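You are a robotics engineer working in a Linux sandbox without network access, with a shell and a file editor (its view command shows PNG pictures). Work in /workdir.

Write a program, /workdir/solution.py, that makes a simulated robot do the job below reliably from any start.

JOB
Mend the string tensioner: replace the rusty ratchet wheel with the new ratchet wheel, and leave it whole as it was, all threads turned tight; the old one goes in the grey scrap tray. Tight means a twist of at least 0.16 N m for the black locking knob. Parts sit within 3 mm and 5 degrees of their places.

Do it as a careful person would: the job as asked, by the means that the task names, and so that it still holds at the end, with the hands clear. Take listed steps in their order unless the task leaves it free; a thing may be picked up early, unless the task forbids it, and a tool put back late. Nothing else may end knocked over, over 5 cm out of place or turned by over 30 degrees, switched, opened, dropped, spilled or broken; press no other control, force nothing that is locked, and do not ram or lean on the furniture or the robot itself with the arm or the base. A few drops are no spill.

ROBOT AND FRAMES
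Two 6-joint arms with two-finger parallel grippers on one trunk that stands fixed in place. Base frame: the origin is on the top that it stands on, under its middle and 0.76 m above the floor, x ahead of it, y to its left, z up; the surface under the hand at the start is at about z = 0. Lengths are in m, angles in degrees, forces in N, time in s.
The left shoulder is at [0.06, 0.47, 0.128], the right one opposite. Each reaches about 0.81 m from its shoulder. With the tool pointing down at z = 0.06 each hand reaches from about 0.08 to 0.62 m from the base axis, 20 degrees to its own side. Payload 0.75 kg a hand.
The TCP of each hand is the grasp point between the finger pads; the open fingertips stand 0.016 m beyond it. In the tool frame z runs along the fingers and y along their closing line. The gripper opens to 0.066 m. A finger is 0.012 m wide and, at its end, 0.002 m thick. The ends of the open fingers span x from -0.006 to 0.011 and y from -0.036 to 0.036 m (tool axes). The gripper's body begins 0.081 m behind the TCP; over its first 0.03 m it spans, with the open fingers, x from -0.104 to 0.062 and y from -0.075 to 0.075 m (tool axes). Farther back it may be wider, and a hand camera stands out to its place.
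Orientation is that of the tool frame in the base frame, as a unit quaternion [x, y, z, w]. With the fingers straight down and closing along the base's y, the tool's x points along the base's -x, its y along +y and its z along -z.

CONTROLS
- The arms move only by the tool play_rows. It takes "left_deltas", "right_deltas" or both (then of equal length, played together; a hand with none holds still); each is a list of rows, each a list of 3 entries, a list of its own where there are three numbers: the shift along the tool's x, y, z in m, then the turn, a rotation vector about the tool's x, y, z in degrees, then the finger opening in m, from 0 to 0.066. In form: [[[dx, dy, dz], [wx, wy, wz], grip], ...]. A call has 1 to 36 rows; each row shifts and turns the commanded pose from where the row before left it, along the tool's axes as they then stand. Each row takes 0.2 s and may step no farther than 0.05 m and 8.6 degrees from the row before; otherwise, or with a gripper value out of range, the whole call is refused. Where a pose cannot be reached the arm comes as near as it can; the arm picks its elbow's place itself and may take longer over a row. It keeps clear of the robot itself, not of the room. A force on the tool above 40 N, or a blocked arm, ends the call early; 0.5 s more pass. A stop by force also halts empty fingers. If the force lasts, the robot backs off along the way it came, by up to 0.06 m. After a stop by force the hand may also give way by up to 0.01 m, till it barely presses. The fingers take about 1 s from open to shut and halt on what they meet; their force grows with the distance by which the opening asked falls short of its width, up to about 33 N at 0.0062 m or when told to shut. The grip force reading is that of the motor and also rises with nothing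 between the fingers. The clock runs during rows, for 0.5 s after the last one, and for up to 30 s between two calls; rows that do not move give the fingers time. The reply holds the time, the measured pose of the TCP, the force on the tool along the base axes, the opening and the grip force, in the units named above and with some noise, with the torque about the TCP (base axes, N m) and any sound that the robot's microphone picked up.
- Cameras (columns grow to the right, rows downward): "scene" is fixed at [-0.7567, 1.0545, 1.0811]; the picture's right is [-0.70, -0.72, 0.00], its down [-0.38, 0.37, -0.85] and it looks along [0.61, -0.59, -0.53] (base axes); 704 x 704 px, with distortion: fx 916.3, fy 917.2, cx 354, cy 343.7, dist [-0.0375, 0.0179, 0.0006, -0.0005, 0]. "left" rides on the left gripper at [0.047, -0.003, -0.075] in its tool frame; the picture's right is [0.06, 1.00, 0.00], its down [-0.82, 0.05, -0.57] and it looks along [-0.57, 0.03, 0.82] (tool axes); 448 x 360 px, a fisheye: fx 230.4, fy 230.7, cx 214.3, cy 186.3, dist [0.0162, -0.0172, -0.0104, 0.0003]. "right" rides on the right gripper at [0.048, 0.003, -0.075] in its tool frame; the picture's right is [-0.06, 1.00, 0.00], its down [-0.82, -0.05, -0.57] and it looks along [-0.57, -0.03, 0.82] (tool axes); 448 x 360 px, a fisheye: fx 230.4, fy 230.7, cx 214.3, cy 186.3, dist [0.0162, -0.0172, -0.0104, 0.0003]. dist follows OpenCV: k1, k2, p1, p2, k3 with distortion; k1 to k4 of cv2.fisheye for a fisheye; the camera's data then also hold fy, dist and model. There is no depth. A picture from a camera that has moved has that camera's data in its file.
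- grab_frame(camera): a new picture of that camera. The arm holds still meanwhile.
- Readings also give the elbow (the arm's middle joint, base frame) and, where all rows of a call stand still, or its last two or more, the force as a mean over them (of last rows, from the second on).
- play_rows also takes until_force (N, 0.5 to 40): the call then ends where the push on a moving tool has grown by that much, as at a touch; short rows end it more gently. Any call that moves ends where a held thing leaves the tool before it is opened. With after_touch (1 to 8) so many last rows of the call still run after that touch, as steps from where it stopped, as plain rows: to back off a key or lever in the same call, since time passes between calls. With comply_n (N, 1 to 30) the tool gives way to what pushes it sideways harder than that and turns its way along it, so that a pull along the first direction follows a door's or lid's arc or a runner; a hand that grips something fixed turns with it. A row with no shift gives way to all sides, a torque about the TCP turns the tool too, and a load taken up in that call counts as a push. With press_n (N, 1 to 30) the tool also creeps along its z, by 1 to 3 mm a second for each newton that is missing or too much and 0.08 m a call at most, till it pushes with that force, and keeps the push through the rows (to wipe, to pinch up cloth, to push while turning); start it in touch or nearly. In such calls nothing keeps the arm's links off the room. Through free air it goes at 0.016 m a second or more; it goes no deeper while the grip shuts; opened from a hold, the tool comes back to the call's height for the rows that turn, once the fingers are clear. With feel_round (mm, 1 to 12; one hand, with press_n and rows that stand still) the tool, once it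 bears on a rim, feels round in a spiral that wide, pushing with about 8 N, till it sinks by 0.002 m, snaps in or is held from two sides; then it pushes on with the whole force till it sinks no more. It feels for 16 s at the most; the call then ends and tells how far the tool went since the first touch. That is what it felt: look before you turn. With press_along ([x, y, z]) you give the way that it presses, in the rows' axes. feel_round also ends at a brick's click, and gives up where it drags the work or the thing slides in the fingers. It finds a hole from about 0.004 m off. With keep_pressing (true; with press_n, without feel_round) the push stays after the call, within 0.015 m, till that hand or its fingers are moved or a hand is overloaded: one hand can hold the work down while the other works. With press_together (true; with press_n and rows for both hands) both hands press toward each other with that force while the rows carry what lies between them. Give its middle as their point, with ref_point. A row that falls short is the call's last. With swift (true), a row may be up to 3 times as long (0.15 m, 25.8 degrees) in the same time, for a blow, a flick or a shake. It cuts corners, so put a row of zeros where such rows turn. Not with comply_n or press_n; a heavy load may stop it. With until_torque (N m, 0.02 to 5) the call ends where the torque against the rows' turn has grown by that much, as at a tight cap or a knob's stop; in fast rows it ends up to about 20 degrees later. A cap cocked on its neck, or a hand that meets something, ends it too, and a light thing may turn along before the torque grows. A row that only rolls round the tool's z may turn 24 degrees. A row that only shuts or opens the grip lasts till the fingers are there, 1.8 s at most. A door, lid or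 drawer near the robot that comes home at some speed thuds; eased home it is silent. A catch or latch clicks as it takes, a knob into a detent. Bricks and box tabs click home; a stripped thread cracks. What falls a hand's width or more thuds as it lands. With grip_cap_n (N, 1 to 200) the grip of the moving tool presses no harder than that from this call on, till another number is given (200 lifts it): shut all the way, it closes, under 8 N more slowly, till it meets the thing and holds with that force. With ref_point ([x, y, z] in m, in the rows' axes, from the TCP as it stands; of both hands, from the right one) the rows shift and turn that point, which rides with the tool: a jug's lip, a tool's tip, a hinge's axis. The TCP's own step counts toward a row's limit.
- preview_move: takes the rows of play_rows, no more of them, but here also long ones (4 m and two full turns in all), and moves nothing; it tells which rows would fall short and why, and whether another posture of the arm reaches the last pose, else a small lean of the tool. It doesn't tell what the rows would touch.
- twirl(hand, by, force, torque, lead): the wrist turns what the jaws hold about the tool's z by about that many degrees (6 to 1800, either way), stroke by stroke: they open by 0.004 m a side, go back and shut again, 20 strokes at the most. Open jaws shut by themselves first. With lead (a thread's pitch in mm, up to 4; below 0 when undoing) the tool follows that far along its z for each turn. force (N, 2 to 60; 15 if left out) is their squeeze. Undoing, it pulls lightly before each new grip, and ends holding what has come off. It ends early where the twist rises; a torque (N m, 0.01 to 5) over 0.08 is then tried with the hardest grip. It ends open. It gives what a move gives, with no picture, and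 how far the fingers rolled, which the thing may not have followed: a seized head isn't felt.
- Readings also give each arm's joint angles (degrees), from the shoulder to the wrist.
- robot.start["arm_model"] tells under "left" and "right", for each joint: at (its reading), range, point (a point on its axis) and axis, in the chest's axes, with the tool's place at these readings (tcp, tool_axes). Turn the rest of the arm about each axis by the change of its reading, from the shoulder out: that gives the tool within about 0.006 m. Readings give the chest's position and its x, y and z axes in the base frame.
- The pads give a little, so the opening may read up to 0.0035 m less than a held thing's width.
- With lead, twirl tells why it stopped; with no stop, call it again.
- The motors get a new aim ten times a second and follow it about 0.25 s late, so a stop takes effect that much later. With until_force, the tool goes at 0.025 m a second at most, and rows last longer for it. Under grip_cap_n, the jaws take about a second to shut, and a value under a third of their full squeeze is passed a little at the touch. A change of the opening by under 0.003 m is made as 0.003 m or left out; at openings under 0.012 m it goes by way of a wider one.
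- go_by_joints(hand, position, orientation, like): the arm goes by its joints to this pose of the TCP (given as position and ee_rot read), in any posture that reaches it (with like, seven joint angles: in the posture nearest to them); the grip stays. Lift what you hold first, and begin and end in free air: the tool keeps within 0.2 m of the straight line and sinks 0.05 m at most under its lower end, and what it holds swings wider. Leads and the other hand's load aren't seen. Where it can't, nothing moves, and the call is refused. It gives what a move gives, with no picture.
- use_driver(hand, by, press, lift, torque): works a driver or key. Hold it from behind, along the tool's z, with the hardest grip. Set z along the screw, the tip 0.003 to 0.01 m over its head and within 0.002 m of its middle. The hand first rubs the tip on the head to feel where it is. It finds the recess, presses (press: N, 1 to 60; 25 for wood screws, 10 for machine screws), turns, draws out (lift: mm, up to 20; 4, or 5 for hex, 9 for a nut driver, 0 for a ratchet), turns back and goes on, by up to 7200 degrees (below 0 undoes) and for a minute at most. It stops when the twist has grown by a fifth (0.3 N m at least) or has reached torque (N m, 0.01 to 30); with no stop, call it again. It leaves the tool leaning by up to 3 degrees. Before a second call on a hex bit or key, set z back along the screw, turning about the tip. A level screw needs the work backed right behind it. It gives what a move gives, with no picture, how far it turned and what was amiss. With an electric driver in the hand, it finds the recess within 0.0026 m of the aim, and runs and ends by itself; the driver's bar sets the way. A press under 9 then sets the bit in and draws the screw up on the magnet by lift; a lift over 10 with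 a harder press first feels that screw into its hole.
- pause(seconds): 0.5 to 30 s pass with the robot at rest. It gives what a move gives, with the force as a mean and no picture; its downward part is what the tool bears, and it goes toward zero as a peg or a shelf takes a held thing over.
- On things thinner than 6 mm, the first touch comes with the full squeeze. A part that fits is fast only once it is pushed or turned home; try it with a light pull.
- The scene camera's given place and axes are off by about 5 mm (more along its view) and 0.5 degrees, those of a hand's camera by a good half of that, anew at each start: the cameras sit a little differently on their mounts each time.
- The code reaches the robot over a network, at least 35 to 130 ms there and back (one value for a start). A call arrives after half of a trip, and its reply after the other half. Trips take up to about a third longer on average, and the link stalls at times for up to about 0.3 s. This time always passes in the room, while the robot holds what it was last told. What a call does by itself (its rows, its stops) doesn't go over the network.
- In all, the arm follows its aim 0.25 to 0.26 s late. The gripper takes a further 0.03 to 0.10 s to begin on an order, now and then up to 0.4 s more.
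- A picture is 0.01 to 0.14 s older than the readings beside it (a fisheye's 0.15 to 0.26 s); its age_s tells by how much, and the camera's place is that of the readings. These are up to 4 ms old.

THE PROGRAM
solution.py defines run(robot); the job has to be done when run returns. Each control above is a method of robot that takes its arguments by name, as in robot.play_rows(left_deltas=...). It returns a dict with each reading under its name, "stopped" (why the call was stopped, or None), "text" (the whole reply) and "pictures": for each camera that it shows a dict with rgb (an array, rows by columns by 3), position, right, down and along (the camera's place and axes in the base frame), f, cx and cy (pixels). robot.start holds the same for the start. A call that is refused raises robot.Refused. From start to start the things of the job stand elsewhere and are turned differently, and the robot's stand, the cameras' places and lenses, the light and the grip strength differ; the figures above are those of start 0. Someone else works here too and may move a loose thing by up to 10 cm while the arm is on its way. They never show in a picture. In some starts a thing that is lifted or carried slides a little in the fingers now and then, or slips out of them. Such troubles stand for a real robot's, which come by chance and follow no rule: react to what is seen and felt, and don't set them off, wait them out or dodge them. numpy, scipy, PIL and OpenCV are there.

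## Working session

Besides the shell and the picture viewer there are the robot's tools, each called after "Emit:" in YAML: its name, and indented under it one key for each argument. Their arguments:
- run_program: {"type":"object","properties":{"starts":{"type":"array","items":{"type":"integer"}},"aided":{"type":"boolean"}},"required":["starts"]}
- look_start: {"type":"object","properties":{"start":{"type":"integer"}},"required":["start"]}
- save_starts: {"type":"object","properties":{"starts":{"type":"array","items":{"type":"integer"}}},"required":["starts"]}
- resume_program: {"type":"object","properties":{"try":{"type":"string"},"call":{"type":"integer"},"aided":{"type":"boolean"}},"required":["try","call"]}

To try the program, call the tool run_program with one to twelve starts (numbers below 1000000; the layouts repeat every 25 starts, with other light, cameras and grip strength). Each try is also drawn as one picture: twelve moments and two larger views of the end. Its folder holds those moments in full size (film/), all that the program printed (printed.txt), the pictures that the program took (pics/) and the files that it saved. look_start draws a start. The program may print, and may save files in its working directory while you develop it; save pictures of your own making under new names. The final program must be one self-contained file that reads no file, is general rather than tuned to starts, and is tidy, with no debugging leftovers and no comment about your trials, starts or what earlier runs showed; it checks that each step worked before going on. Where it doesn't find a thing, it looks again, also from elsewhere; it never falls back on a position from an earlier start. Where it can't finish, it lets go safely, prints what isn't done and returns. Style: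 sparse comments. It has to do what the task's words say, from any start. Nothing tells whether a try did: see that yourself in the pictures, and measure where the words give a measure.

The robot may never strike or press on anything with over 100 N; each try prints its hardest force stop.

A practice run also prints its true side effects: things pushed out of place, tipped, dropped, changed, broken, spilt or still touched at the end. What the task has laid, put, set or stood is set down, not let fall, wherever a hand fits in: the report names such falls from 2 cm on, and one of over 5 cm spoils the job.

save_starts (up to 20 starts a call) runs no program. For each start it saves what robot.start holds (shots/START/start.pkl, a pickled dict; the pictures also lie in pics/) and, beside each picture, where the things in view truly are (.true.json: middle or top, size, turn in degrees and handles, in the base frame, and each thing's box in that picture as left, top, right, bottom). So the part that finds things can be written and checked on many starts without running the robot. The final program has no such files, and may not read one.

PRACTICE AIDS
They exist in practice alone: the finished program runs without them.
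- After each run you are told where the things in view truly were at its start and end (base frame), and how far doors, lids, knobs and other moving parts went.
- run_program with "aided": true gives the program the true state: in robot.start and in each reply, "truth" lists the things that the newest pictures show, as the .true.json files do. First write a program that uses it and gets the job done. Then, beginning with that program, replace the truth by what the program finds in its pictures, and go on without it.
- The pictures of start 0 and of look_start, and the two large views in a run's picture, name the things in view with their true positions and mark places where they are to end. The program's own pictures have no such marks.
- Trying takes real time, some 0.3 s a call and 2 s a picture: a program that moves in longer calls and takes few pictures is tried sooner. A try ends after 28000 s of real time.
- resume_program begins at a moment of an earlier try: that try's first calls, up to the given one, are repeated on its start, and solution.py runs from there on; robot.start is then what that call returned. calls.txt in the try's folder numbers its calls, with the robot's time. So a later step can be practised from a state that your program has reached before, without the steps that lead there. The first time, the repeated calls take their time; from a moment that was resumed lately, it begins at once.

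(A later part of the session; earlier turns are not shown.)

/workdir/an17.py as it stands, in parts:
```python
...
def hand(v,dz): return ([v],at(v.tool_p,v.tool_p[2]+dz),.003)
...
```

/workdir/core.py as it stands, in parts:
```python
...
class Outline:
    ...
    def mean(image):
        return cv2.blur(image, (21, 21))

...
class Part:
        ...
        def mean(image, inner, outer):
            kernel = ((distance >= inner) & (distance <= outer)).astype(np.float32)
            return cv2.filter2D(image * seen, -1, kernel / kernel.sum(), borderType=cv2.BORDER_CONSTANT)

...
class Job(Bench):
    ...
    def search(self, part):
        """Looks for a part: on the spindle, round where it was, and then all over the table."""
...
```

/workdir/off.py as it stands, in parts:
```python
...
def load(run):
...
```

```bash
cd /workdir; for d in runs/023*; do echo "$(basename $d) null $(grep 'confirm new ratch.*False' $d/notes.txt | head -1 | grep -o 'q [0-9.]*') aims $(grep -c ' aim ' $d/notes.txt) $(grep twirl $d/notes.txt | grep -o 'rolled.*' | cut -c1-50)"; done; for s in 27 34 46; do grep -E '!!|search' runs/023_start$s/notes.txt | cut -c1-130; done;  grep -E ' (in_hand|aim|!!|search|refit|persist|send)' runs/023_start18/notes.txt | sed -n '/===== 7/,$p' | head -75 | cut -c1-150
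```

```text
023_start18 null q 0.25 aims 73 
023_start23 null q 0.26 aims 6 rolled: 7.0 strokes: 2 stopped: the twist at the w
023_start25 null q 0.20 aims 6 rolled: 4.0 strokes: 2 stopped: the twist at the w
023_start27 null q 0.28 aims 7 rolled: 12.0 strokes: 2 stopped: the twist at the 
023_start28 null q 0.23 aims 6 rolled: 7.0 strokes: 2 stopped: the twist at the w
023_start29 null q 0.22 aims 6 rolled: 25.0 strokes: 2 stopped: the twist at the 
023_start33 null q 0.23 aims 7 rolled: 7.0 strokes: 2 stopped: the twist at the w
023_start34 null q 0.19 aims 6 rolled: 12.0 strokes: 2 stopped: the twist at the 
023_start40 null q 0.21 aims 6 rolled: 10.0 strokes: 2 stopped: the twist at the 
023_start46 null q 0.23 aims 6 rolled: 24.0 strokes: 2 stopped: the twist at the 
023_start47 null q 0.24 aims 7 rolled: 11.0 strokes: 2 stopped: the twist at the 
023_start55 null q 0.19 aims 10 rolled: 11.0 strokes: 2 stopped: the twist at the 
204   363 !! refit the new ratchet wheel is not where it should be q 0.26
221   398 search new ratchet wheel [211.1 230.4 21.6] T[198.0 234.0 15.0] t17
213   372 !! check_hold the new ratchet wheel is not where it should be q 0.57
244   436 search new ratchet wheel [122.3 197.9 15.8] T[113.0 198.0 8.0] t0
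231   397 !! refit the brass drum half is not where it should be q 0.05
248   432 search brass drum half [178.2 -219.7 14.3] T[189.0 -224.0 7.0] t0
289   490 persist ===== 7 new ratchet wheel T[217.0 -146.0 38.0] t0
292   497 refit brass dru [340.5 -211.4 12.8] tilt [0.0 0.0] moved 1.0 q 0.61 T[340.0 -216.0 7.0] t0
295   501 !! refit the brass drum half is not where it should be q 0.27
312   533 search brass drum half [339.5 -211.2 13.2] T[340.0 -216.0 7.0] t0
315   539 refit brass dru [340.6 -211.2 13.2] tilt [0.0 0.0] moved 1.1 q 0.61 T[340.0 -216.0 7.0] t0
318   544 send in row 10 the force on the tool change [343.1 -212.9 18.2] F [-1.  0.  7.]
319   544 refit brass dru [340.3 -210.9 14.4] tilt [0.0 0.0] moved 1.2 q 0.61 T[340.0 -216.0 7.0] t0
325   556 in_hand brass dru [217.2 -139.5 152.9] held [0.4 -0.0 1.6] tilt [-0.2 0.2] w 47.3 F [1. 1. 2.] q 0.59 T[219.0 -143.0 146.0] t1
328   564 aim off [-0.5 -0.1 -0.6]
330   566 send in row 5 (he force on the tool changed [217.7 -136.1 139.6] F [0. 1. 5.]
332   567 in_hand brass dru [218.9 -140.7 134.1] held [0.3 -0.1 1.9] tilt [0.2 0.3] w 47.3 F [-0. -0.  7.] q 0.58 T[220.0 -145.0 128.0] t1
334   570 send in row 4 (he force on the tool changed [217.9 -135.8 138.8] F [-0.  1.  6.]
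336   571 in_hand brass dru [218.8 -140.9 134.1] held [0.8 -0.1 1.3] tilt [0.3 -0.1] w 47.0 F [-0. -0.  7.] q 0.55 T[220.0 -145.0 128.0] t1
338   573 in_hand brass dru [218.9 -141.5 149.6] held [0.8 -0.1 1.0] tilt [-0.2 -0.2] w 47.0 F [-0. -1. -7.] q 0.58 T[220.0 -145.0 143.0] t1
345   590 aim off [-0.3 -0.0 -0.2]
347   593 send in row 5 (he force on the tool changed [218.1 -135.1 138.8] F [-1. -1.  7.]
349   594 in_hand brass dru [218.9 -140.2 134.5] held [0.9 -0.1 0.8] tilt [-0.2 -0.5] w 47.0 F [-1. -1.  7.] q 0.56 T[220.0 -144.0 128.0] t1
351   597 send in row 5 (he force on the tool changed [218.1 -135.5 138.7] F [-0.  0.  6.]
353   598 in_hand brass dru [219.0 -140.8 134.7] held [1.0 0.0 0.6] tilt [-0.2 -0.5] w 47.0 F [-0. -0.  7.] q 0.56 T[220.0 -144.0 128.0] t1
355   600 in_hand brass dru [219.0 -141.2 149.9] held [0.9 -0.2 0.9] tilt [-0.3 -0.6] w 47.0 F [-0. -0. -8.] q 0.58 T[220.0 -145.0 144.0] t1
358   608 aim off [0.2 -0.5 0.1]
360   610 send in row 6 (he force on the tool changed [218.2 -136.3 138.8] F [-1. -1.  7.]
362   612 in_hand brass dru [219.3 -141.7 134.9] held [1.0 0.0 0.6] tilt [-0.2 -0.7] w 47.0 F [-0. -1.  7.] q 0.56 T[220.0 -145.0 128.0] t1
364   614 send in row 4 (he force on the tool changed [218.1 -136.4 138.6] F [-0. -0.  7.]
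366   616 in_hand brass dru [219.3 -141.7 134.5] held [1.1 -0.1 0.8] tilt [0.3 -0.8] w 47.0 F [-0. -0.  8.] q 0.57 T[220.0 -145.0 128.0] t1
368   618 in_hand brass dru [219.3 -142.1 149.5] held [1.0 -0.2 1.0] tilt [0.3 -0.9] w 47.0 F [-1. -1. -8.] q 0.58 T[220.0 -146.0 144.0] t1
375   635 aim off [0.4 0.9 0.8]
377   637 send in row 6 (he force on the tool changed [219.8 -134.5 138.4] F [ 0. -0.  6.]
379   639 in_hand brass dru [220.6 -139.4 134.4] held [1.0 -0.0 0.7] tilt [-0.5 -0.9] w 47.0 F [-0.  0.  7.] q 0.57 T[222.0 -143.0 128.0] t2
381   641 send in row 3 (he force on the tool changed [219.8 -134.5 138.5] F [-0.  0.  6.]
383   642 in_hand brass dru [220.6 -139.7 134.5] held [1.0 -0.1 0.5] tilt [-0.7 -0.9] w 47.0 F [-0. -0.  8.] q 0.57 T[222.0 -143.0 128.0] t1
385   644 in_hand brass dru [220.6 -140.4 150.9] held [1.0 -0.1 0.5] tilt [-0.7 -0.8] w 47.0 F [-0. -0. -7.] q 0.58 T[222.0 -144.0 144.0] t2
389   654 aim off [-0.4 0.2 0.5]
391   657 send in row 6 (he force on the tool changed [217.3 -134.2 138.4] F [ 0. -0.  6.]
393   658 in_hand brass dru [218.2 -139.3 134.5] held [1.0 -0.0 0.3] tilt [-0.9 -0.9] w 47.0 F [-0. -0.  7.] q 0.57 T[219.0 -143.0 128.0] t2
395   661 send in row 4 (he force on the tool changed [216.9 -134.9 138.2] F [-0. -0.  5.]
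397   662 in_hand brass dru [217.9 -140.2 134.5] held [0.9 -0.1 0.3] tilt [-1.8 -1.0] w 47.0 F [-0. -0.  7.] q 0.59 T[219.0 -144.0 128.0] t3
399   664 in_hand brass dru [217.8 -140.1 149.4] held [0.9 -0.2 0.4] tilt [-2.0 -1.1] w 47.0 F [ 0. -0. -7.] q 0.59 T[219.0 -144.0 143.0] t3
400   666 aim off [-0.4 -0.3 0.5]
402   669 send in row 7 (he force on the tool changed [218.0 -133.1 138.4] F [ 0. -0.  7.]
404   671 in_hand brass dru [219.1 -138.1 134.4] held [0.8 -0.2 0.4] tilt [-1.8 -1.0] w 47.0 F [ 0. -0.  7.] q 0.57 T[220.0 -142.0 128.0] t3
406   673 send in row 3 (he force on the tool changed [217.4 -134.2 138.3] F [1. 0. 6.]
408   674 in_hand brass dru [218.6 -139.2 134.6] held [0.9 -0.2 0.3] tilt [-2.0 -1.0] w 47.0 F [-0. -0.  7.] q 0.59 T[220.0 -143.0 128.0] t3
410   676 in_hand brass dru [218.2 -140.6 150.0] held [0.9 -0.2 0.3] tilt [-2.1 -1.0] w 47.0 F [-0. -0. -7.] q 0.59 T[219.0 -145.0 143.0] t3
411   679 aim off [0.2 -0.1 2.0]
413   682 send in row 8 (he force on the tool changed [217.7 -136.4 138.3] F [-0.  0.  5.]
415   683 in_hand brass dru [218.8 -141.2 134.5] held [0.9 -0.2 0.3] tilt [-1.9 -1.2] w 47.0 F [-1. -0.  7.] q 0.60 T[220.0 -145.0 128.0] t3
417   686 send in row 5 (he force on the tool changed [217.8 -135.8 138.4] F [1. 0. 6.]
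419   687 in_hand brass dru [218.8 -141.0 134.8] held [1.0 -0.1 0.1] tilt [-1.9 -1.2] w 47.0 F [-0. -0.  7.] q 0.59 T[220.0 -145.0 128.0] t3
420   689 !! enter the brass drum half did not go onto the spindle q 0.59
424   694 in_hand brass dru [334.7 -60.5 54.9] held [0.8 -0.1 -0.2] tilt [-3.4 -1.3] w 47.0 F [1. 1. 1.] q 0.55 T[337.0 -66.0 48.0] t3
429   703 refit brass dru [334.1 -59.2 13.4] tilt [0.0 0.0] moved 0.7 q 0.58 T[336.0 -65.0 7.0] t0
432   705 refit brass dru [335.1 -58.1 11.6] tilt [0.0 0.0] moved 2.3 q 0.52 T[336.0 -65.0 7.0] t0
435   709 refit brass dru [333.9 -59.4 14.0] tilt [0.0 0.0] moved 3.0 q 0.59 T[336.0 -65.0 7.0] t0
441   719 in_hand brass dru [218.5 -140.9 149.2] held [2.3 -0.0 1.8] tilt [0.1 0.1] w 46.8 F [-0. -2. -2.] q 0.59 T[220.0 -145.0 143.0] t1
444   726 aim off [0.4 -0.3 0.8]
446   729 send in row 7 (he force on the tool changed [218.0 -134.6 139.1] F [-1.  0.  7.]
448   730 in_hand brass dru [219.1 -141.8 133.8] held [2.8 -0.0 1.7] tilt [0.2 -0.3] w 46.4 F [-0. -0.  8.] q 0.55 T[220.0 -146.0 128.0] t1
450   733 send in row 4 (he force on the tool changed [218.1 -134.2 138.5] F [-1. -0.  6.]
452   734 in_hand brass dru [219.4 -141.9 134.1] held [3.5 -0.1 1.3] tilt [0.2 -0.8] w 46.2 F [-0. -0.  7.] q 0.56 T[220.0 -146.0 128.0] t1
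454   736 in_hand brass dru [218.7 -142.6 150.5] held [3.5 -0.1 1.2] tilt [0.2 -1.0] w 46.2 F [ 0. -0. -7.] q 0.58 T[220.0 -146.0 145.0] t1
456   741 aim off [0.1 -0.0 0.5]
458   744 send in row 6 (he force on the tool changed [218.0 -133.1 138.5] F [ 0. -0.  6.]
460   745 in_hand brass dru [219.2 -140.5 133.8] held [3.4 -0.1 1.2] tilt [-0.3 -1.2] w 46.2 F [-0.  0.  7.] q 0.58 T[220.0 -144.0 128.0] t2
462   748 send in row 5 (he force on the tool changed [217.7 -133.3 138.0] F [ 0. -1.  6.]
464   749 in_hand brass dru [219.1 -141.1 134.0] held [3.7 -0.2 0.2] tilt [-1.7 -1.4] w 46.2 F [0. 0. 7.] q 0.58 T[220.0 -145.0 128.0] t3
466   751 in_hand brass dru [218.9 -141.6 151.3] held [3.8 -0.2 -0.0] tilt [-2.1 -1.4] w 46.2 F [-0.  0. -7.] q 0.58 T[220.0 -146.0 145.0] t3
470   761 aim off [0.4 0.2 0.7]
472   764 send in row 6 (he force on the tool changed [217.5 -132.6 137.7] F [0. 0. 6.]
474   765 in_hand brass dru [219.0 -140.7 134.1] held [3.7 -0.2 0.2] tilt [-1.8 -1.5] w 46.2 F [-0.  0.  7.] q 0.59 T[220.0 -145.0 128.0] t3
476   768 send in row 5 (he force on the tool changed [217.5 -132.7 137.7] F [0. 0. 7.]
478   769 in_hand brass dru [219.1 -140.7 134.1] held [3.7 -0.3 0.1] tilt [-1.8 -1.6] w 46.2 F [-0.  1.  7.] q 0.59 T[220.0 -145.0 128.0] t3
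480   771 in_hand brass dru [218.8 -141.2 150.1] held [3.8 -0.2 -0.2] tilt [-2.2 -1.5] w 46.2 F [ 0. -0. -8.] q 0.59 T[220.0 -145.0 144.0] t4
482   776 aim off [-0.2 0.3 0.1]
484   778 send in row 6 (he force on the tool changed [218.9 -131.7 137.8] F [-1.  0.  6.]
```

```bash
cd /workdir && grep -E ' (survey|in_hand|aim|!!|search|refit|persist|send|lower)' runs/023_start18/notes.txt | sed -n '1,/===== 7/p' | grep -vE 'T\[[0-9.]+ -[23]|T\[[0-9.]+ [0-9]' | cut -c1-150 | tail -52;  python3 - <<'E'
import pickle
st, log = pickle.load(open('runs/023_start18/log.pkl','rb'))
last=None
for j,(n,k,r) in enumerate(log[:700]):
    for x in r.get('truth',[]) or []:
        if x['name']=='tensioner base' and (x['centre'],x['yaw'] if 'yaw' in x else 0)!=last:
            last=(x['centre'],x['yaw'] if 'yaw' in x else 0); print(j+1,last,end='; ')
E
```

```text
108   210 refit white nyl [215.6 -142.6 91.0] tilt [0.0 0.0] moved 5.2 q 0.81 T[216.0 -146.0 81.0] t0
111   212 refit white nyl [215.5 -143.0 91.9] tilt [0.0 0.0] moved 1.0 q 0.84 T[216.0 -146.0 81.0] t0
114   216 refit white nyl [215.3 -143.2 90.4] tilt [0.0 0.0] moved 1.5 q 0.76 T[216.0 -146.0 81.0] t0
123   231 send in row 9 (he force on the tool changed [147.1 -315.7 20.6] F [-1.  0.  5.]
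124   232 lower True off [1.9 1.9 1.5] F [-1.  1.  6.]
130   241 refit blue drum [215.8 -142.7 74.1] tilt [0.0 0.0] moved 4.9 q 0.75 T[217.0 -146.0 66.0] t0
133   245 refit blue drum [215.7 -142.7 72.8] tilt [0.0 0.0] moved 1.3 q 0.72 T[217.0 -146.0 66.0] t0
141   261 lower True off [0.5 0.8 1.3] F [ 2. -0.  4.]
147   271 refit brass dru [215.3 -142.1 58.6] tilt [0.0 0.0] moved 4.5 q 0.51 T[216.0 -146.0 52.0] t0
150   275 refit brass dru [215.5 -142.5 58.1] tilt [0.0 0.0] moved 0.7 q 0.55 T[216.0 -146.0 52.0] t0
159   293 send in row 9 (he force on the tool changed [342.0 -213.7 17.0] F [ 0. -0.  7.]
160   295 lower True off [1.7 0.9 3.1] F [-0. -0.  8.]
166   306 refit rusty rat [214.9 -142.9 44.3] tilt [0.0 0.0] moved 5.4 q 0.49 T[216.0 -146.0 38.0] t0
169   308 refit rusty rat [215.5 -142.5 44.0] tilt [0.0 0.0] moved 0.8 q 0.51 T[216.0 -146.0 38.0] t0
172   313 refit rusty rat [215.2 -142.0 44.0] tilt [0.0 0.0] moved 0.6 q 0.48 T[216.0 -146.0 38.0] t0
180   330 lower True off [1.0 -0.4 1.5] F [ 1. -0.  4.]
199   360 lower True off [1.7 -0.6 0.5] F [ 1. -2.  4.]
209   374 send in row 8 (e force on the tool changed  [184.0 4.1 20.7] F [ 0. -0.  8.]
210   376 lower True off [0.4 -1.2 1.2] F [-0.  1.  8.]
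220   396 lower True off [0.7 1.3 1.7] F [1. 2. 3.]
227   405 in_hand new ratch [221.3 -139.1 152.4] held [-0.8 0.4 1.3] tilt [0.9 0.1] w 51.2 F [0. 1. 0.] q 0.47 T[223.0 -144.0 147.0] t1
228   408 aim off [0.0 0.2 -1.3]
230   410 send in row 5 (he force on the tool changed [218.9 -135.8 138.8] F [0. 0. 7.]
232   412 in_hand new ratch [219.5 -139.2 134.0] held [-0.7 0.2 1.0] tilt [1.1 0.2] w 51.2 F [-0. -0.  7.] q 0.48 T[221.0 -144.0 128.0] t0
234   414 send in row 4 (he force on the tool changed [218.9 -136.2 138.8] F [-0.  0.  6.]
236   416 in_hand new ratch [219.4 -139.7 134.2] held [-0.7 0.2 0.9] tilt [1.1 0.2] w 51.2 F [-0. -0.  7.] q 0.50 T[221.0 -144.0 128.0] t1
238   418 in_hand new ratch [219.0 -140.5 151.6] held [-0.7 0.3 0.8] tilt [0.5 0.3] w 51.2 F [ 0. -0. -7.] q 0.48 T[221.0 -145.0 146.0] t1
241   425 aim off [-0.1 0.4 0.0]
243   428 send in row 6 (he force on the tool changed [219.0 -135.5 138.5] F [ 0. -1.  8.]
245   429 in_hand new ratch [219.3 -139.0 134.2] held [-0.8 0.3 1.1] tilt [1.1 0.3] w 51.2 F [-0. -0.  8.] q 0.47 T[221.0 -144.0 128.0] t1
247   432 send in row 5 (he force on the tool changed [218.9 -135.9 138.5] F [-1. -1.  7.]
249   433 in_hand new ratch [219.7 -139.4 134.2] held [-0.8 0.3 1.0] tilt [0.8 0.4] w 51.2 F [-0. -0.  7.] q 0.48 T[221.0 -144.0 128.0] t1
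251   435 in_hand new ratch [219.7 -139.5 150.2] held [-0.8 0.3 1.1] tilt [0.5 0.4] w 51.2 F [ 0. -0. -8.] q 0.49 T[221.0 -144.0 145.0] t1
255   445 aim off [0.2 -0.4 0.4]
257   448 send in row 7 (he force on the tool changed [218.2 -137.0 138.7] F [-1.  0.  6.]
259   449 in_hand new ratch [218.8 -140.6 134.3] held [-0.8 0.3 1.0] tilt [0.6 0.4] w 51.2 F [-0. -0.  7.] q 0.49 T[220.0 -145.0 128.0] t1
261   452 send in row 4 (he force on the tool changed [218.1 -137.2 138.6] F [0. 1. 6.]
263   453 in_hand new ratch [218.9 -140.6 134.1] held [-0.7 0.3 0.9] tilt [0.8 0.5] w 51.2 F [-0. -0.  8.] q 0.49 T[220.0 -145.0 128.0] t1
265   455 in_hand new ratch [218.1 -141.2 150.6] held [-0.7 0.3 0.9] tilt [0.3 0.5] w 51.2 F [ 0. -0. -7.] q 0.48 T[220.0 -146.0 145.0] t1
266   457 aim off [0.1 -0.4 0.7]
268   460 send in row 7 (he force on the tool changed [220.1 -136.6 138.7] F [0. 0. 6.]
270   462 in_hand new ratch [220.7 -140.3 134.7] held [-0.6 0.2 0.6] tilt [0.3 0.5] w 51.2 F [-0. -0.  7.] q 0.47 T[222.0 -145.0 128.0] t1
272   464 send in row 4 (he force on the tool changed [219.9 -136.8 138.8] F [-0. -1.  6.]
274   466 in_hand new ratch [220.7 -140.8 135.4] held [-0.2 0.0 -0.3] tilt [-0.6 0.6] w 51.2 F [-0. -0.  7.] q 0.50 T[222.0 -145.0 129.0] t1
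276   467 in_hand new ratch [220.6 -140.8 150.8] held [-0.5 0.3 0.4] tilt [-0.3 0.7] w 51.2 F [-0. -0. -7.] q 0.48 T[222.0 -145.0 145.0] t1
279   475 aim off [-0.2 -0.4 -0.5]
281   477 send in row 5 (he force on the tool changed [216.4 -137.0 138.2] F [-1. -1.  4.]
283   479 in_hand new ratch [216.6 -140.5 133.6] held [-0.7 0.3 0.9] tilt [0.1 0.6] w 51.2 F [-1. -1.  3.] q 0.45 T[218.0 -145.0 128.0] t1
285   482 in_hand new ratch [216.2 -140.6 119.9] held [-0.6 0.2 0.6] tilt [0.2 0.6] w 51.2 F [-1.  1.  4.] q 0.49 T[218.0 -145.0 114.0] t1
286   486 lower True off [-3.0 -1.2 0.6] F [-4. -2.  8.]
289   490 refit new ratch [215.3 -141.6 44.3] tilt [0.0 0.0] moved 4.2 q 0.39 T[217.0 -146.0 38.0] t0
289   490 persist ===== 7 new ratchet wheel T[217.0 -146.0 38.0] t0
1 ([0.219, -0.142, 0.061], -87.0); 57 ([0.219, -0.143, 0.061], -88.0); 66 ([0.218, -0.145, 0.061], -87.0); 72 ([0.216, -0.146, 0.061], -85.0); 
```

```bash
cd /workdir && cat > an40.py <<'E'
import glob,re,collections,numpy as np,pickle
np.set_printoptions(precision=1,suppress=True,linewidth=200)
E=collections.defaultdict(list)
for d in sorted(glob.glob('runs/018_*')+glob.glob('runs/022_*')+glob.glob('runs/023_*')):
    st,log=pickle.load(open(d+'/log.pkl','rb'))
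    base={};hand={};b=None
    for j,(n,k,r) in enumerate(log):
        for x in r.get('truth',[]) or []:
            if x['name']=='tensioner base': b=np.array(x['centre'][:2])*1000
        base[j+1]=b; hand[j+1]=k.get('camera')
    H=collections.defaultdict(list);F=[];sv=None
    for l in open(d+'/notes.txt'):
        if ' survey right' in l: sv=np.array(re.search(r'\) \[(\S+) (\S+)',l).groups(),float)-base[int(l.split()[0])]
        m=re.search(r'^ *(\d+) .* (refit|in_hand) (.{9}) \[(\S+) (\S+) (\S+)\].* q (\d\.\d\d) T\[(\S+) (\S+) (\S+)\]',l)
        if not m: continue
        n=int(m[1]);e=np.array([m[4],m[5]],float);t=np.array([m[8],m[9]],float);z=float(m[10])
        if np.linalg.norm(t-base[n])>6: continue
        if m[2]=='in_hand' and z>120: H[hand[n]].append(e-t)
        if m[2]=='refit': F.append((n,hand[n],m[3],e-base[n]))
    if not H: continue
    h=max(H,key=lambda h:len(H[h])); ref=np.mean(H[h],0)
    s=''
    G=collections.defaultdict(list)
    for n,hh,name,e in F:
        if hh==h: G[name].append(e-ref)
    for name in G: E[name].append(G[name][0]); E[name+' 2nd'].append(G[name][min(1,len(G[name])-1)]); E[name+' last'].append(G[name][-1])
    allm=np.mean([x for name in G if name!='black loc' for x in G[name][:2]],0)
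    E['all'].append(allm);E['survey'].append(sv-ref); E['stale'].append(sv-ref+base[30]-base[200])
    other=[np.mean(H[o],0)-ref for o in H if o!=h]
    print(d[5:],h[0],'survey',sv-ref,'moved',base[200]-base[30],base[len(log)]-base[200],'all',allm,'other',other)
for k in E: a=np.array(E[k]); print('%-16s'%k,'mean',a.mean(0),'rms %.2f max %.1f'%(np.sqrt((a**2).sum(1).mean()),np.linalg.norm(a,axis=1).max()))
E
python3 an40.py
```

```text
018_start11 r survey [ 0.3 -0. ] moved [0. 0.] [1. 0.] all [ 0.  -0.2] other [array([1.2, 0.2])]
018_start17 r survey [-0.2 -0.2] moved [0. 0.] [0. 0.] all [ 0.3 -0.1] other []
018_start24 r survey [ 0.6 -0.9] moved [0. 0.] [0. 0.] all [ 0.6 -1. ] other []
018_start30 r survey [ 0.6 -0.6] moved [0. 0.] [0. 0.] all [ 0.4 -0.5] other [array([0.5, 0.3])]
018_start4 l survey [-0.2 -0.7] moved [1. 0.] [0. 0.] all [-0.9 -1.8] other []
018_start5 l survey [ 0.1 -0.8] moved [0. 0.] [0. 0.] all nan other []
022_start1 r survey [-0.1 -0.4] moved [ 0. -1.] [-1.  0.] all [0.5 0.3] other [array([ 0.2, -0.1])]
022_start10 r survey [ 0.1 -0.1] moved [ 0. -3.] [0. 0.] all [0.6 0.2] other []
022_start12 r survey [-0.2 -0.2] moved [-2. -2.] [1. 0.] all [-0.3 -0.5] other []
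022_start13 r survey [0.  0.5] moved [0. 0.] [-2.  0.] all [0.5 0.4] other []
022_start14 l survey [-0.4  0.6] moved [0. 1.] [0. 0.] all [ 0.1 -0.3] other []
022_start16 r survey [-0.2 -0.5] moved [ 0. -1.] [-1. -2.] all [-0.3  0.2] other []
022_start18 r survey [ 1.3 -1.7] moved [ 0. -2.] [0. 0.] all [ 0.7 -1.5] other []
022_start19 l survey [0.1 0. ] moved [0. 0.] [0. 0.] all [ 0.3 -0.2] other []
022_start20 r survey [-0.4  0. ] moved [0. 0.] [ 0. -1.] all [ 0.1 -0.4] other [array([0.6, 0. ])]
022_start21 r survey [-0.2 -0.6] moved [-2. -1.] [0. 0.] all [-0.1 -0.3] other [array([0.6, 0.4])]
022_start6 r survey [-0.2 -0.5] moved [ 0. -1.] [0. 0.] all [-0.1  0.2] other []
022_start7 r survey [0.2 0.2] moved [0. 0.] [0. 0.] all [ 0.  -0.9] other []
023_start18 r survey [ 0.2 -0.1] moved [-3. -4.] [0. 0.] all [ 0.7 -0.2] other []
023_start23 r survey [-0.1 -0.1] moved [ 0. -1.] [0. 0.] all [ 0.4 -0. ] other []
023_start25 r survey [-0.3 -0.3] moved [0. 0.] [0. 0.] all [ 0.2 -0.3] other []
023_start27 r survey [-0.2 -0. ] moved [-1.  0.] [0. 0.] all [ 0.4 -0.3] other [array([ 0.1, -0.6])]
023_start28 l survey [-0.4  0.7] moved [1. 0.] [0. 0.] all [-0.1 -0.2] other []
023_start29 l survey [0.3 0.2] moved [0. 0.] [-1.  0.] all [ 0.5 -0.7] other []
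023_start33 r survey [-0.5 -0.3] moved [0. 0.] [ 0. -1.] all [-0.  -0.6] other []
023_start34 r survey [-0.4 -0. ] moved [ 0. -1.] [0. 0.] all [0.  0.4] other []
023_start40 l survey [-0.7  0.6] moved [0. 0.] [0. 1.] all [-0.5  0.2] other []
023_start46 r survey [-0.3 -0.8] moved [-1. -1.] [1. 0.] all [0.8 0.6] other [array([1. , 1.3])]
023_start47 r survey [0.4 0.3] moved [-2. -1.] [0. 0.] all [0.5 0.1] other []
023_start55 r survey [ 0.5 -0.3] moved [-1. -2.] [0. 3.] all [ 0.8 -0. ] other [array([ 1.7, -0.3])]
black loc        mean [0.3 0.7] rms 1.35 max 2.2
black loc 2nd    mean [0.4 0.5] rms 1.28 max 2.3
black loc last   mean [-0.1  0.1] rms 1.18 max 2.3
red hand         mean [0.2 0.1] rms 0.72 max 1.5
red hand  2nd    mean [ 0.1 -0.2] rms 0.71 max 1.7
red hand  last   mean [ 0.3 -0. ] rms 0.95 max 2.0
white nyl        mean [ 0.3 -0.3] rms 0.91 max 2.1
white nyl 2nd    mean [ 0.2 -0.3] rms 0.86 max 2.2
white nyl last   mean [ 0.3 -0.2] rms 0.96 max 2.2
blue drum        mean [ 0.3 -0.4] rms 1.14 max 3.2
blue drum 2nd    mean [ 0.1 -0.2] rms 0.82 max 1.8
blue drum last   mean [ 0.4 -0.1] rms 1.02 max 2.0
brass dru        mean [ 0.2 -0.3] rms 0.98 max 2.5
brass dru 2nd    mean [ 0.1 -0.1] rms 0.77 max 2.1
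brass dru last   mean [ 0.3 -0. ] rms 0.94 max 2.1
rusty rat        mean [ 0.4 -0.2] rms 0.87 max 1.5
rusty rat 2nd    mean [ 0.2 -0.7] rms 0.98 max 2.3
rusty rat last   mean [ 0.1 -0.7] rms 1.09 max 2.4
numpy/_core/fromnumeric.py:3860: RuntimeWarning: Mean of empty slice.
  return _methods._mean(a, axis=axis, dtype=dtype,
numpy/_core/_methods.py:144: RuntimeWarning: invalid value encountered in scalar divide
  ret = ret.dtype.type(ret / rcount)
Traceback (most recent call last):
  File "/workdir/an40.py", line 31, in <module>
    for k in E: a=np.array(E[k]); print('%-16s'%k,'mean',a.mean(0),'rms %.2f max %.1f'%(np.sqrt((a**2).sum(1).mean()),np.linalg.norm(a,axis=1).max()))
                  ~~~~~~~~^^^^^^
ValueError: setting an array element with a sequence. The requested array has an inhomogeneous shape after 1 dimensions. The detected shape was (30,) + inhomogeneous part.
```

```bash
cd /workdir && python3 - <<'E'
import pickle,numpy as np
np.set_printoptions(precision=1,suppress=True,linewidth=200)
for run in ('023_start18','022_start10'):
    st, log = pickle.load(open(f'runs/{run}/log.pkl','rb'))
    for j,(n,k,r) in enumerate(log[:80]):
        if j<48 or n!='play_rows': continue
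        rows=k.get('right_deltas',[])
        t={x['name']:x for x in r.get('truth',[]) or []}
        b=t.get('tensioner base'); kn=t.get('black locking knob')
        print(j+1,len(rows),'rz %4.0f'%sum(x[1][2] for x in rows),'d',np.sum([x[0] for x in rows],0)*1000,np.array(r['right_position'])*1000,np.array(r['right_wrist_force']),'w %.0f'%(r['right_gripper_width']*1e3),b and np.array(b['centre'][:2])*1000,kn and kn['centre'][2])
E
```

```text
49 1 rz    0 d [0. 0. 0.] [ 225.2 -143.9  134.9] [0.9 1.4 2.1] w 46 [ 219. -142.] 0.121
50 15 rz  329 d [0 0 0] [ 224.6 -144.1  134.6] [-1.1 -1.6  1.5] w 46 [ 219. -142.] 0.121
51 4 rz    0 d [ -4.1   1.3 -12.3] [ 225.  -146.   137.3] [ 3.5  7.1 -0.8] w 46 [ 219. -142.] 0.121
52 2 rz    0 d [0. 0. 0.] [ 224.  -146.1  137.2] [ 1.6 10.8  0.7] w 32 [ 219. -142.] 0.121
53 15 rz -329 d [0 0 0] [ 223.6 -145.7  138.5] [ 0.9  6.8 -0.5] w 32 [ 219. -142.] 0.122
54 1 rz    0 d [0. 0. 0.] [ 224.4 -146.5  138.5] [2.5 6.4 0.8] w 46 [ 219. -142.] 0.122
55 15 rz  330 d [0 0 0] [ 224.3 -147.8  138.5] [ 2.8  5.  -0.3] w 46 [ 219. -142.] 0.122
56 2 rz    0 d [0. 0. 0.] [ 223.8 -147.7  138.5] [2.  7.  1.3] w 32 [ 219. -142.] 0.122
57 15 rz -330 d [0 0 0] [ 222.7 -147.5  139.7] [0.1 4.9 0.9] w 32 [ 219. -143.] 0.124
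58 1 rz    0 d [0. 0. 0.] [ 224.1 -147.9  139.6] [2.1 5.2 0.9] w 46 [ 219. -143.] 0.124
59 15 rz  330 d [0 0 0] [ 224.6 -148.2  139.7] [ 1.3  1.7 -1. ] w 46 [ 219. -143.] 0.124
60 2 rz    0 d [0. 0. 0.] [ 223.7 -147.7  139.9] [1.6 4.8 2.5] w 32 [ 219. -143.] 0.124
61 15 rz -330 d [0 0 0] [ 222.9 -147.1  140.8] [0.6 2.  1.5] w 32 [ 219. -143.] 0.125
62 1 rz    0 d [0. 0. 0.] [ 223.9 -147.   140.8] [2.8 4.9 1.3] w 46 [ 219. -143.] 0.125
63 15 rz  330 d [0 0 0] [ 224.9 -148.   140.5] [1.9 4.5 0.1] w 46 [ 219. -143.] 0.125
64 2 rz    0 d [0. 0. 0.] [ 223.8 -147.6  140.5] [ 0.3  2.  -0.4] w 32 [ 219. -143.] 0.125
65 15 rz -330 d [0 0 0] [ 223.1 -146.9  141.4] [2.  5.2 0.3] w 32 [ 219. -143.] 0.126
66 5 rz    0 d [  1.9   0.  -13.1] [ 221.8 -148.4  141.8] [ -4.3  -4.6 -26.7] w 32 [ 218. -145.] 0.126
67 2 rz   -0 d [-2.1  0.  13. ] [ 221.8 -148.1  141.7] [-0.9  3.2  6.9] w 32 [ 218. -145.] 0.126
68 1 rz    0 d [0. 0. 0.] [ 224.7 -147.1  141.1] [2.5 6.6 2.9] w 46 [ 218. -145.] 0.126
69 15 rz  330 d [0 0 0] [ 224.9 -147.6  140.9] [ 1.3  1.7 -0.7] w 46 [ 218. -145.] 0.126
70 2 rz    0 d [0. 0. 0.] [ 222.5 -146.7  140.9] [-0.4  1.2 -0.3] w 32 [ 218. -145.] 0.126
71 15 rz -330 d [0 0 0] [ 222.6 -146.8  141.3] [0.4 3.9 1.1] w 32 [ 218. -145.] 0.127
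72 5 rz    0 d [  1.7   0.1 -13. ] [ 221.3 -148.1  141.5] [ -3.9  -0.3 -23.7] w 32 [ 216. -146.] 0.127
73 2 rz   -0 d [-1.9 -0.  13. ] [ 221.3 -148.1  141.5] [-2.4  0.7  1.3] w 32 [ 216. -146.] 0.127
74 1 rz    0 d [0. 0. 0.] [ 222.9 -148.5  141.2] [0.6 0.3 1.1] w 46 [ 216. -146.] 0.127
75 15 rz  330 d [0 0 0] [ 224.9 -148.   141. ] [-0.5  0.8 -0.2] w 46 [ 216. -146.] 0.127
76 2 rz    0 d [0. 0. 0.] [ 221.5 -146.8  140.9] [-2.5  1.3  0.6] w 32 [ 216. -146.] 0.127
77 15 rz -330 d [0 0 0] [ 222.7 -147.4  141.4] [-0.4  4.7  2.1] w 32 [ 216. -146.] 0.128
78 5 rz    0 d [  1.2   0.2 -13.1] [ 223.2 -147.4  146.4] [-3.  -0.9 -5.7] w 32 [ 216. -146.] 0.132
79 9 rz    0 d [ -0.    1.  -19.6] [ 224.  -148.   165.4] [-0.7  0.4 -5.9] w 32 [ 216. -146.] 0.151
80 4 rz    0 d [0. 0. 0.] [ 224.5 -147.9  166. ] [ 0.   0.3 -5.5] w 32 [ 216. -146.] 0.152
49 1 rz    0 d [0. 0. 0.] [245.6 -92.2 135.9] [-0.1 -0.3  3.3] w 46 [250. -98.] 0.121
50 15 rz  330 d [0 0 0] [245.1 -92.9 133.6] [-0.9 -3.7 -0.2] w 46 [250. -98.] 0.121
51 4 rz   -0 d [  1.6   0.4 -20.3] [244.9 -92.8 138.6] [ 0.8  2.7 -3.1] w 46 [250. -98.] 0.121
52 2 rz    0 d [0. 0. 0.] [245.3 -92.7 139. ] [ 1.3  2.3 -3.5] w 33 [250. -98.] 0.121
53 15 rz -330 d [0 0 0] [245.  -92.4 140.4] [ 1.7  2.3 -1.5] w 33 [250. -98.] 0.122
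54 1 rz    0 d [0. 0. 0.] [245.  -92.4 140.6] [ 2.   4.7 -1.6] w 46 [250. -98.] 0.122
55 15 rz  330 d [0 0 0] [245.3 -92.  141.9] [ 1.5  3.7 -1.3] w 46 [250. -98.] 0.122
56 4 rz    0 d [-2.5  1.4 17.5] [245.3 -91.6 138.9] [-0.5 -0.1  2.8] w 46 [250. -98.] 0.122
57 2 rz    0 d [0. 0. 0.] [245.5 -91.6 138.5] [-0.2  3.5 12.6] w 33 [250. -98.] 0.122
58 15 rz -330 d [0 0 0] [246.1 -91.7 139.5] [-1.7 -1.5  6.8] w 33 [250. -98.] 0.124
59 1 rz    0 d [0. 0. 0.] [246.  -91.7 139.6] [ 0.  -0.9 -0.8] w 46 [250. -98.] 0.124
60 15 rz  330 d [0 0 0] [246.3 -92.5 136.8] [0.1 2.1 2.5] w 46 [250. -98.] 0.124
61 4 rz   -0 d [ -2.7  -0.8 -15.2] [245.6 -94.8 138.9] [4.6 9.8 1.1] w 46 [250. -98.] 0.124
62 2 rz    0 d [0. 0. 0.] [244.9 -94.5 138.6] [2.6 7.9 0.1] w 33 [250. -98.] 0.124
63 15 rz -330 d [0 0 0] [243.8 -94.2 139.6] [3.7 8.3 0.3] w 33 [250. -99.] 0.125
64 1 rz    0 d [0. 0. 0.] [244.7 -94.9 139.9] [ 2.6  7.4 -0.2] w 46 [250. -99.] 0.125
65 15 rz  330 d [0 0 0] [245.5 -95.3 140.1] [ 1.1  3.1 -1.1] w 46 [250. -99.] 0.125
66 2 rz    0 d [0. 0. 0.] [245.  -95.  140.1] [ 2.2  7.  -0.2] w 33 [250. -99.] 0.125
67 15 rz -330 d [0 0 0] [244.5 -96.  141.2] [2.  4.6 1.4] w 33 [ 251. -100.] 0.126
68 5 rz   -0 d [  1.2  -0.3 -10.2] [244.2 -96.5 141.3] [ -2.   -2.3 -23.6] w 33 [ 250. -101.] 0.126
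69 2 rz    0 d [-1.3  0.3 10.2] [244.2 -96.5 141.2] [2.9 8.2 3.6] w 33 [ 250. -101.] 0.126
70 1 rz    0 d [0. 0. 0.] [244.5 -96.1 141.2] [ 2.3  4.9 -0.1] w 46 [ 250. -101.] 0.126
71 15 rz  330 d [0 0 0] [245.  -96.3 141.9] [ 1.3  1.  -2.5] w 46 [ 250. -101.] 0.126
72 2 rz    0 d [0. 0. 0.] [245.2 -96.4 142.1] [3.7 5.9 0.7] w 33 [ 250. -101.] 0.126
73 15 rz -330 d [0 0 0] [244.5 -95.8 142.8] [1.7 3.5 0.2] w 33 [ 250. -101.] 0.127
74 5 rz   -0 d [  1.5  -0.4 -11.8] [244.5 -95.9 143. ] [ -1.7   0.  -19.9] w 33 [ 250. -101.] 0.127
75 2 rz    0 d [-1.6  0.4 11.8] [244.5 -95.8 142.8] [2.7 5.3 4.8] w 33 [ 250. -101.] 0.127
76 1 rz    0 d [0. 0. 0.] [244.8 -95.9 143. ] [ 0.7 -2.2 -2.7] w 46 [ 250. -101.] 0.127
77 15 rz  330 d [0 0 0] [245.4 -95.9 143.3] [1.4 3.  0.1] w 46 [ 250. -101.] 0.127
78 2 rz    0 d [0. 0. 0.] [245.2 -95.8 143.4] [ 1.7  2.9 -0.1] w 33 [ 250. -101.] 0.127
79 15 rz -330 d [0 0 0] [244.6 -95.5 144.4] [2.1 4.1 1.4] w 33 [ 250. -101.] 0.128
80 5 rz   -0 d [  1.9  -0.5 -13.3] [244.8 -95.6 148.6] [-0.1 -0.1 -5.4] w 33 [ 250. -101.] 0.132
```

```bash
cd /workdir && python3 - <<'E'
import pickle,numpy as np,glob
for d in sorted(glob.glob('runs/022_*')+glob.glob('runs/023_*')):
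    st, log = pickle.load(open(d+'/log.pkl','rb'))
    n=0;z=[];F=[]
    for j,(name,k,r) in enumerate(log[:130]):
        h='right' if 'right_deltas' in k else 'left'
        rows=k.get(h+'_deltas',[])
        t={x['name']:x for x in r.get('truth',[]) or []}
        if rows and sum(x[1][2] for x in rows)<-300 and rows[0][2]==0: n+=1; z.append(round(t['black locking knob']['centre'][2]*1000)); F.append(round(log[j+1][2][h+'_wrist_force'][2]))
    print(d[5:],n,z[4:],F[4:],end=' | ')
E
```

```text
022_start1 7 [126, 127, 128] [-24, -15, -6] | 022_start10 7 [126, 127, 128] [-24, -20, -5] | 022_start12 7 [126, 127, 128] [-22, -21, -5] | 022_start13 7 [126, 127, 128] [-14, -24, -5] | 022_start14 7 [126, 127, 128] [-28, -22, -4] | 022_start16 7 [126, 127, 128] [-21, -26, -6] | 022_start18 7 [126, 127, 128] [-26, -18, -2] | 022_start19 7 [126, 127, 128] [-20, -18, -6] | 022_start20 7 [126, 127, 128] [-17, -14, -6] | 022_start21 7 [126, 127, 128] [-24, -16, -3] | 022_start6 7 [126, 127, 128] [-24, -20, -6] | 022_start7 7 [126, 127, 128] [-26, -20, -5] | 023_start18 7 [126, 127, 128] [-27, -24, -6] | 023_start23 7 [126, 127, 128] [-19, -26, -6] | 023_start25 7 [126, 127, 128] [-16, -8, -5] | 023_start27 7 [126, 127, 128] [-11, -21, -5] | 023_start28 7 [126, 127, 128] [-23, -22, -4] | 023_start29 7 [126, 127, 128] [-22, -16, -4] | 023_start33 7 [126, 127, 128] [-22, -20, -5] | 023_start34 7 [126, 127, 128] [-24, -18, -4] | 023_start40 7 [126, 127, 128] [-19, -17, -6] | 023_start46 7 [126, 127, 128] [-18, -19, -5] | 023_start47 7 [126, 127, 128] [-25, -19, -6] | 023_start55 7 [126, 127, 128] [-21, -24, 0] | 
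```

```bash
cd /workdir && cat > an41.py <<'E'
import glob,re,collections,numpy as np,pickle
np.set_printoptions(precision=2,suppress=True,linewidth=200)
runs=[]
for d in sorted(glob.glob('runs/018_*')+glob.glob('runs/022_*')+glob.glob('runs/023_*')):
    st,log=pickle.load(open(d+'/log.pkl','rb'))
    base={};hand={};b=None
    for j,(n,k,r) in enumerate(log):
        for x in r.get('truth',[]) or []:
            if x['name']=='tensioner base': b=np.array(x['centre'][:2])*1000
        base[j+1]=b; hand[j+1]=k.get('camera')
    H=collections.defaultdict(list);ev=[];sv=None;fresh=True
    for l in open(d+'/notes.txt'):
        if ' survey right' in l: sv=np.array(re.search(r'\) \[(\S+) (\S+)',l).groups(),float)
        if '=====' in l: fresh=True
        m=re.search(r'^ *(\d+) .* (refit|in_hand) (.{9}) \[(\S+) (\S+) (\S+)\].* q (\d\.\d\d) T\[(\S+) (\S+) (\S+)\]',l)
        if not m: continue
        n=int(m[1]);e=np.array([m[4],m[5]],float);t=np.array([m[8],m[9]],float);z=float(m[10])
        if np.linalg.norm(t-base[n])>6: continue
        if m[2]=='in_hand' and z>120:
            H[hand[n]].append(e-t)
            if fresh: ev.append(('aim',hand[n],m[3],base[n])); fresh=False
        if m[2]=='refit': ev.append(('see',hand[n],m[3],e))
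    if H: runs.append((sv,ev,{h:np.mean(H[h],0) for h in H}))
def sim(g,big,G,dead=0,knob=False):
    E=[]
    for sv,ev,ref in runs:
        s=sv.copy(); use=sv.copy()
        for kind,h,name,x in ev:
            if kind=='see' and (knob or name!='black loc'):
                i=x-s; s=s+i*(G if np.linalg.norm(i)>big else g)
                if np.linalg.norm(s-use)>dead: use=s.copy()
            if kind=='aim': E.append((np.linalg.norm(use-x-ref[h]),name=='black loc'))
    E=np.array(E); a=E[:,0]; k=a[E[:,1]==1]
    print(g,big,G,dead,'rms %.2f >1.2: %d/%d max %.1f  knob rms %.2f'%(np.sqrt((a**2).mean()),(a>1.2).sum(),len(a),a.max(),np.sqrt((k**2).mean())))
sim(0,99,0)
for g in (.1,.15,.2,.3,.5): sim(g,99,0); sim(g,2.5,.7)
sim(.2,2.5,.7,1.0)
E
python3 an41.py
```

```text
0 99 0 0 rms 1.43 >1.2: 41/162 max 5.1  knob rms 1.27
0.1 99 0 0 rms 0.67 >1.2: 5/162 max 1.9  knob rms 0.61
0.1 2.5 0.7 0 rms 0.62 >1.2: 2/162 max 1.9  knob rms 0.60
0.15 99 0 0 rms 0.65 >1.2: 2/162 max 2.0  knob rms 0.62
0.15 2.5 0.7 0 rms 0.64 >1.2: 2/162 max 2.0  knob rms 0.62
0.2 99 0 0 rms 0.66 >1.2: 4/162 max 2.1  knob rms 0.64
0.2 2.5 0.7 0 rms 0.66 >1.2: 4/162 max 2.1  knob rms 0.64
0.3 99 0 0 rms 0.70 >1.2: 12/162 max 2.2  knob rms 0.69
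0.3 2.5 0.7 0 rms 0.70 >1.2: 12/162 max 2.2  knob rms 0.69
0.5 99 0 0 rms 0.77 >1.2: 14/162 max 2.3  knob rms 0.76
0.5 2.5 0.7 0 rms 0.77 >1.2: 14/162 max 2.3  knob rms 0.76
0.2 2.5 0.7 1.0 rms 0.73 >1.2: 3/162 max 1.4  knob rms 0.71
```

```bash
cd /workdir && grep -E 'new ratch|find_things' runs/023_start27/notes.txt | head -12 | cut -c1-170; grep -h ' survey right' runs/022*/notes.txt runs/023*/notes.txt | python3 -c "
import sys,re,numpy as np
D=[]
for l in sys.stdin:
    a=re.findall(r'\[(\S+) (\S+) \S+\]',l); D.append(np.array(a[1],float)-np.array(a[0],float))
D=np.array(D);print(D.mean(0),D.std(0),np.abs(D).max(0))"; grep -E 'new ratch|find_things' runs/023_start34/notes.txt | head -22 | cut -c1-170;
```

```text
 40    76 find_things tray [239.2 -275.7 31.0] new [209.6 230.8 14.8] T[198.0 234.0 15.0] t17 board [152.9 223.1 8.0]
199   353 confirm new ratch [208.4 -24.3 45.0] False q 0.28 T[198.0 234.0 15.0] t17
204   363 !! refit the new ratchet wheel is not where it should be q 0.26
221   398 confirm new ratch [211.1 229.4 23.9] True q 0.56 T[198.0 234.0 15.0] t17
221   398 search new ratchet wheel [211.1 230.4 21.6] T[198.0 234.0 15.0] t17
224   401 refit new ratch [210.7 230.6 21.3] tilt [13.1 -5.4] moved 0.6 q 0.62 T[198.0 234.0 15.0] t17
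227   405 refit new ratch [210.4 230.7 22.6] tilt [11.8 -6.3] moved 1.3 q 0.61 T[198.0 234.0 15.0] t17
230   409 refit new ratch [210.4 230.7 22.7] tilt [13.5 -5.5] moved 0.1 q 0.63 T[198.0 234.0 15.0] t17
236   419 in_hand new ratch [207.7 -23.9 152.3] held [0.4 0.5 1.2] tilt [1.9 -0.1] w 50.7 F [-1.  4.  0.] q 0.55 T[199.0 -20.0 145.0] t3
239   424 in_hand new ratch [208.4 -23.6 122.3] held [0.3 0.5 1.3] tilt [2.1 -0.2] w 50.7 F [  4. -16.   1.] q 0.57 T[200.0 -20.0 115.0] t2
246   435 refit new ratch [207.7 -24.2 45.0] tilt [0.0 0.0] moved 0.8 q 0.52 T[199.0 -21.0 38.0] t0
246   435 persist ===== 7 new ratchet wheel T[199.0 -21.0 38.0] t0
[ 0.59583333 -0.4875    ] [0.16196493 0.25052029] [0.9 1. ]
 40    76 find_things tray [321.9 -300.7 31.0] new [226.2 243.0 34.1] T[218.0 247.0 15.0] t0 board [264.7 264.8 8.0]
194   343 confirm new ratch [239.0 -52.0 45.0] False q 0.19 T[218.0 247.0 15.0] t0
199   353 refit new ratch [227.2 247.2 27.1] tilt [0.0 0.0] moved 8.2 q 0.54 T[218.0 247.0 15.0] t0
202   355 refit new ratch [227.1 247.3 23.3] tilt [0.0 0.0] moved 3.8 q 0.58 T[218.0 247.0 15.0] t0
205   359 refit new ratch [226.7 247.6 23.6] tilt [0.0 0.0] moved 0.5 q 0.57 T[218.0 247.0 15.0] t0
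208   364 refit new ratch [226.6 247.7 23.8] tilt [0.0 0.0] moved 0.3 q 0.57 T[218.0 247.0 15.0] t0
213   372 !! check_hold the new ratchet wheel is not where it should be q 0.57
229   405 confirm new ratch [206.1 196.3 15.1] False q 0.05 T[113.0 198.0 8.0] t0
244   436 confirm new ratch [121.0 195.6 24.1] True q 0.55 T[113.0 198.0 8.0] t0
244   436 search new ratchet wheel [122.3 197.9 15.8] T[113.0 198.0 8.0] t0
247   438 refit new ratch [121.7 198.4 16.7] tilt [0.0 0.0] moved 1.2 q 0.59 T[113.0 198.0 8.0] t0
250   442 refit new ratch [122.2 198.4 15.7] tilt [0.0 0.0] moved 1.1 q 0.57 T[113.0 198.0 8.0] t0
256   450 in_hand new ratch [182.8 82.1 52.3] held [0.5 -0.1 2.2] tilt [1.8 0.0] w 50.5 F [-1.  2.  0.] q 0.55 T[173.0 82.0 45.0] t2
261   458 refit new ratch [186.0 82.6 14.7] tilt [0.0 0.0] moved 0.8 q 0.58 T[176.0 83.0 8.0] t0
266   471 refit new ratch [186.3 83.5 12.5] tilt [0.0 0.0] moved 2.3 q 0.60 T[176.0 83.0 8.0] t0
269   475 refit new ratch [186.0 83.3 13.7] tilt [0.0 0.0] moved 1.2 q 0.55 T[176.0 83.0 8.0] t0
275   484 in_hand new ratch [240.1 -51.7 143.6] held [0.6 0.1 -0.9] tilt [-0.9 0.1] w 51.4 F [3. 9. 1.] q 0.51 T[231.0 -52.0 136.0] t2
282   495 in_hand new ratch [240.1 -53.1 129.3] held [0.4 0.3 0.5] tilt [-0.2 0.1] w 51.2 F [-0.  1.  1.] q 0.55 T[231.0 -54.0 123.0] t1
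286   499 in_hand new ratch [239.2 -52.6 120.2] held [0.3 0.3 0.6] tilt [-0.3 0.0] w 51.2 F [-0.  2.  3.] q 0.58 T[230.0 -53.0 114.0] t1
290   506 refit new ratch [240.0 -53.5 46.2] tilt [0.0 0.0] moved 2.2 q 0.45 T[230.0 -53.0 38.0] t0
290   506 persist ===== 7 new ratchet wheel T[230.0 -53.0 38.0] t0
```

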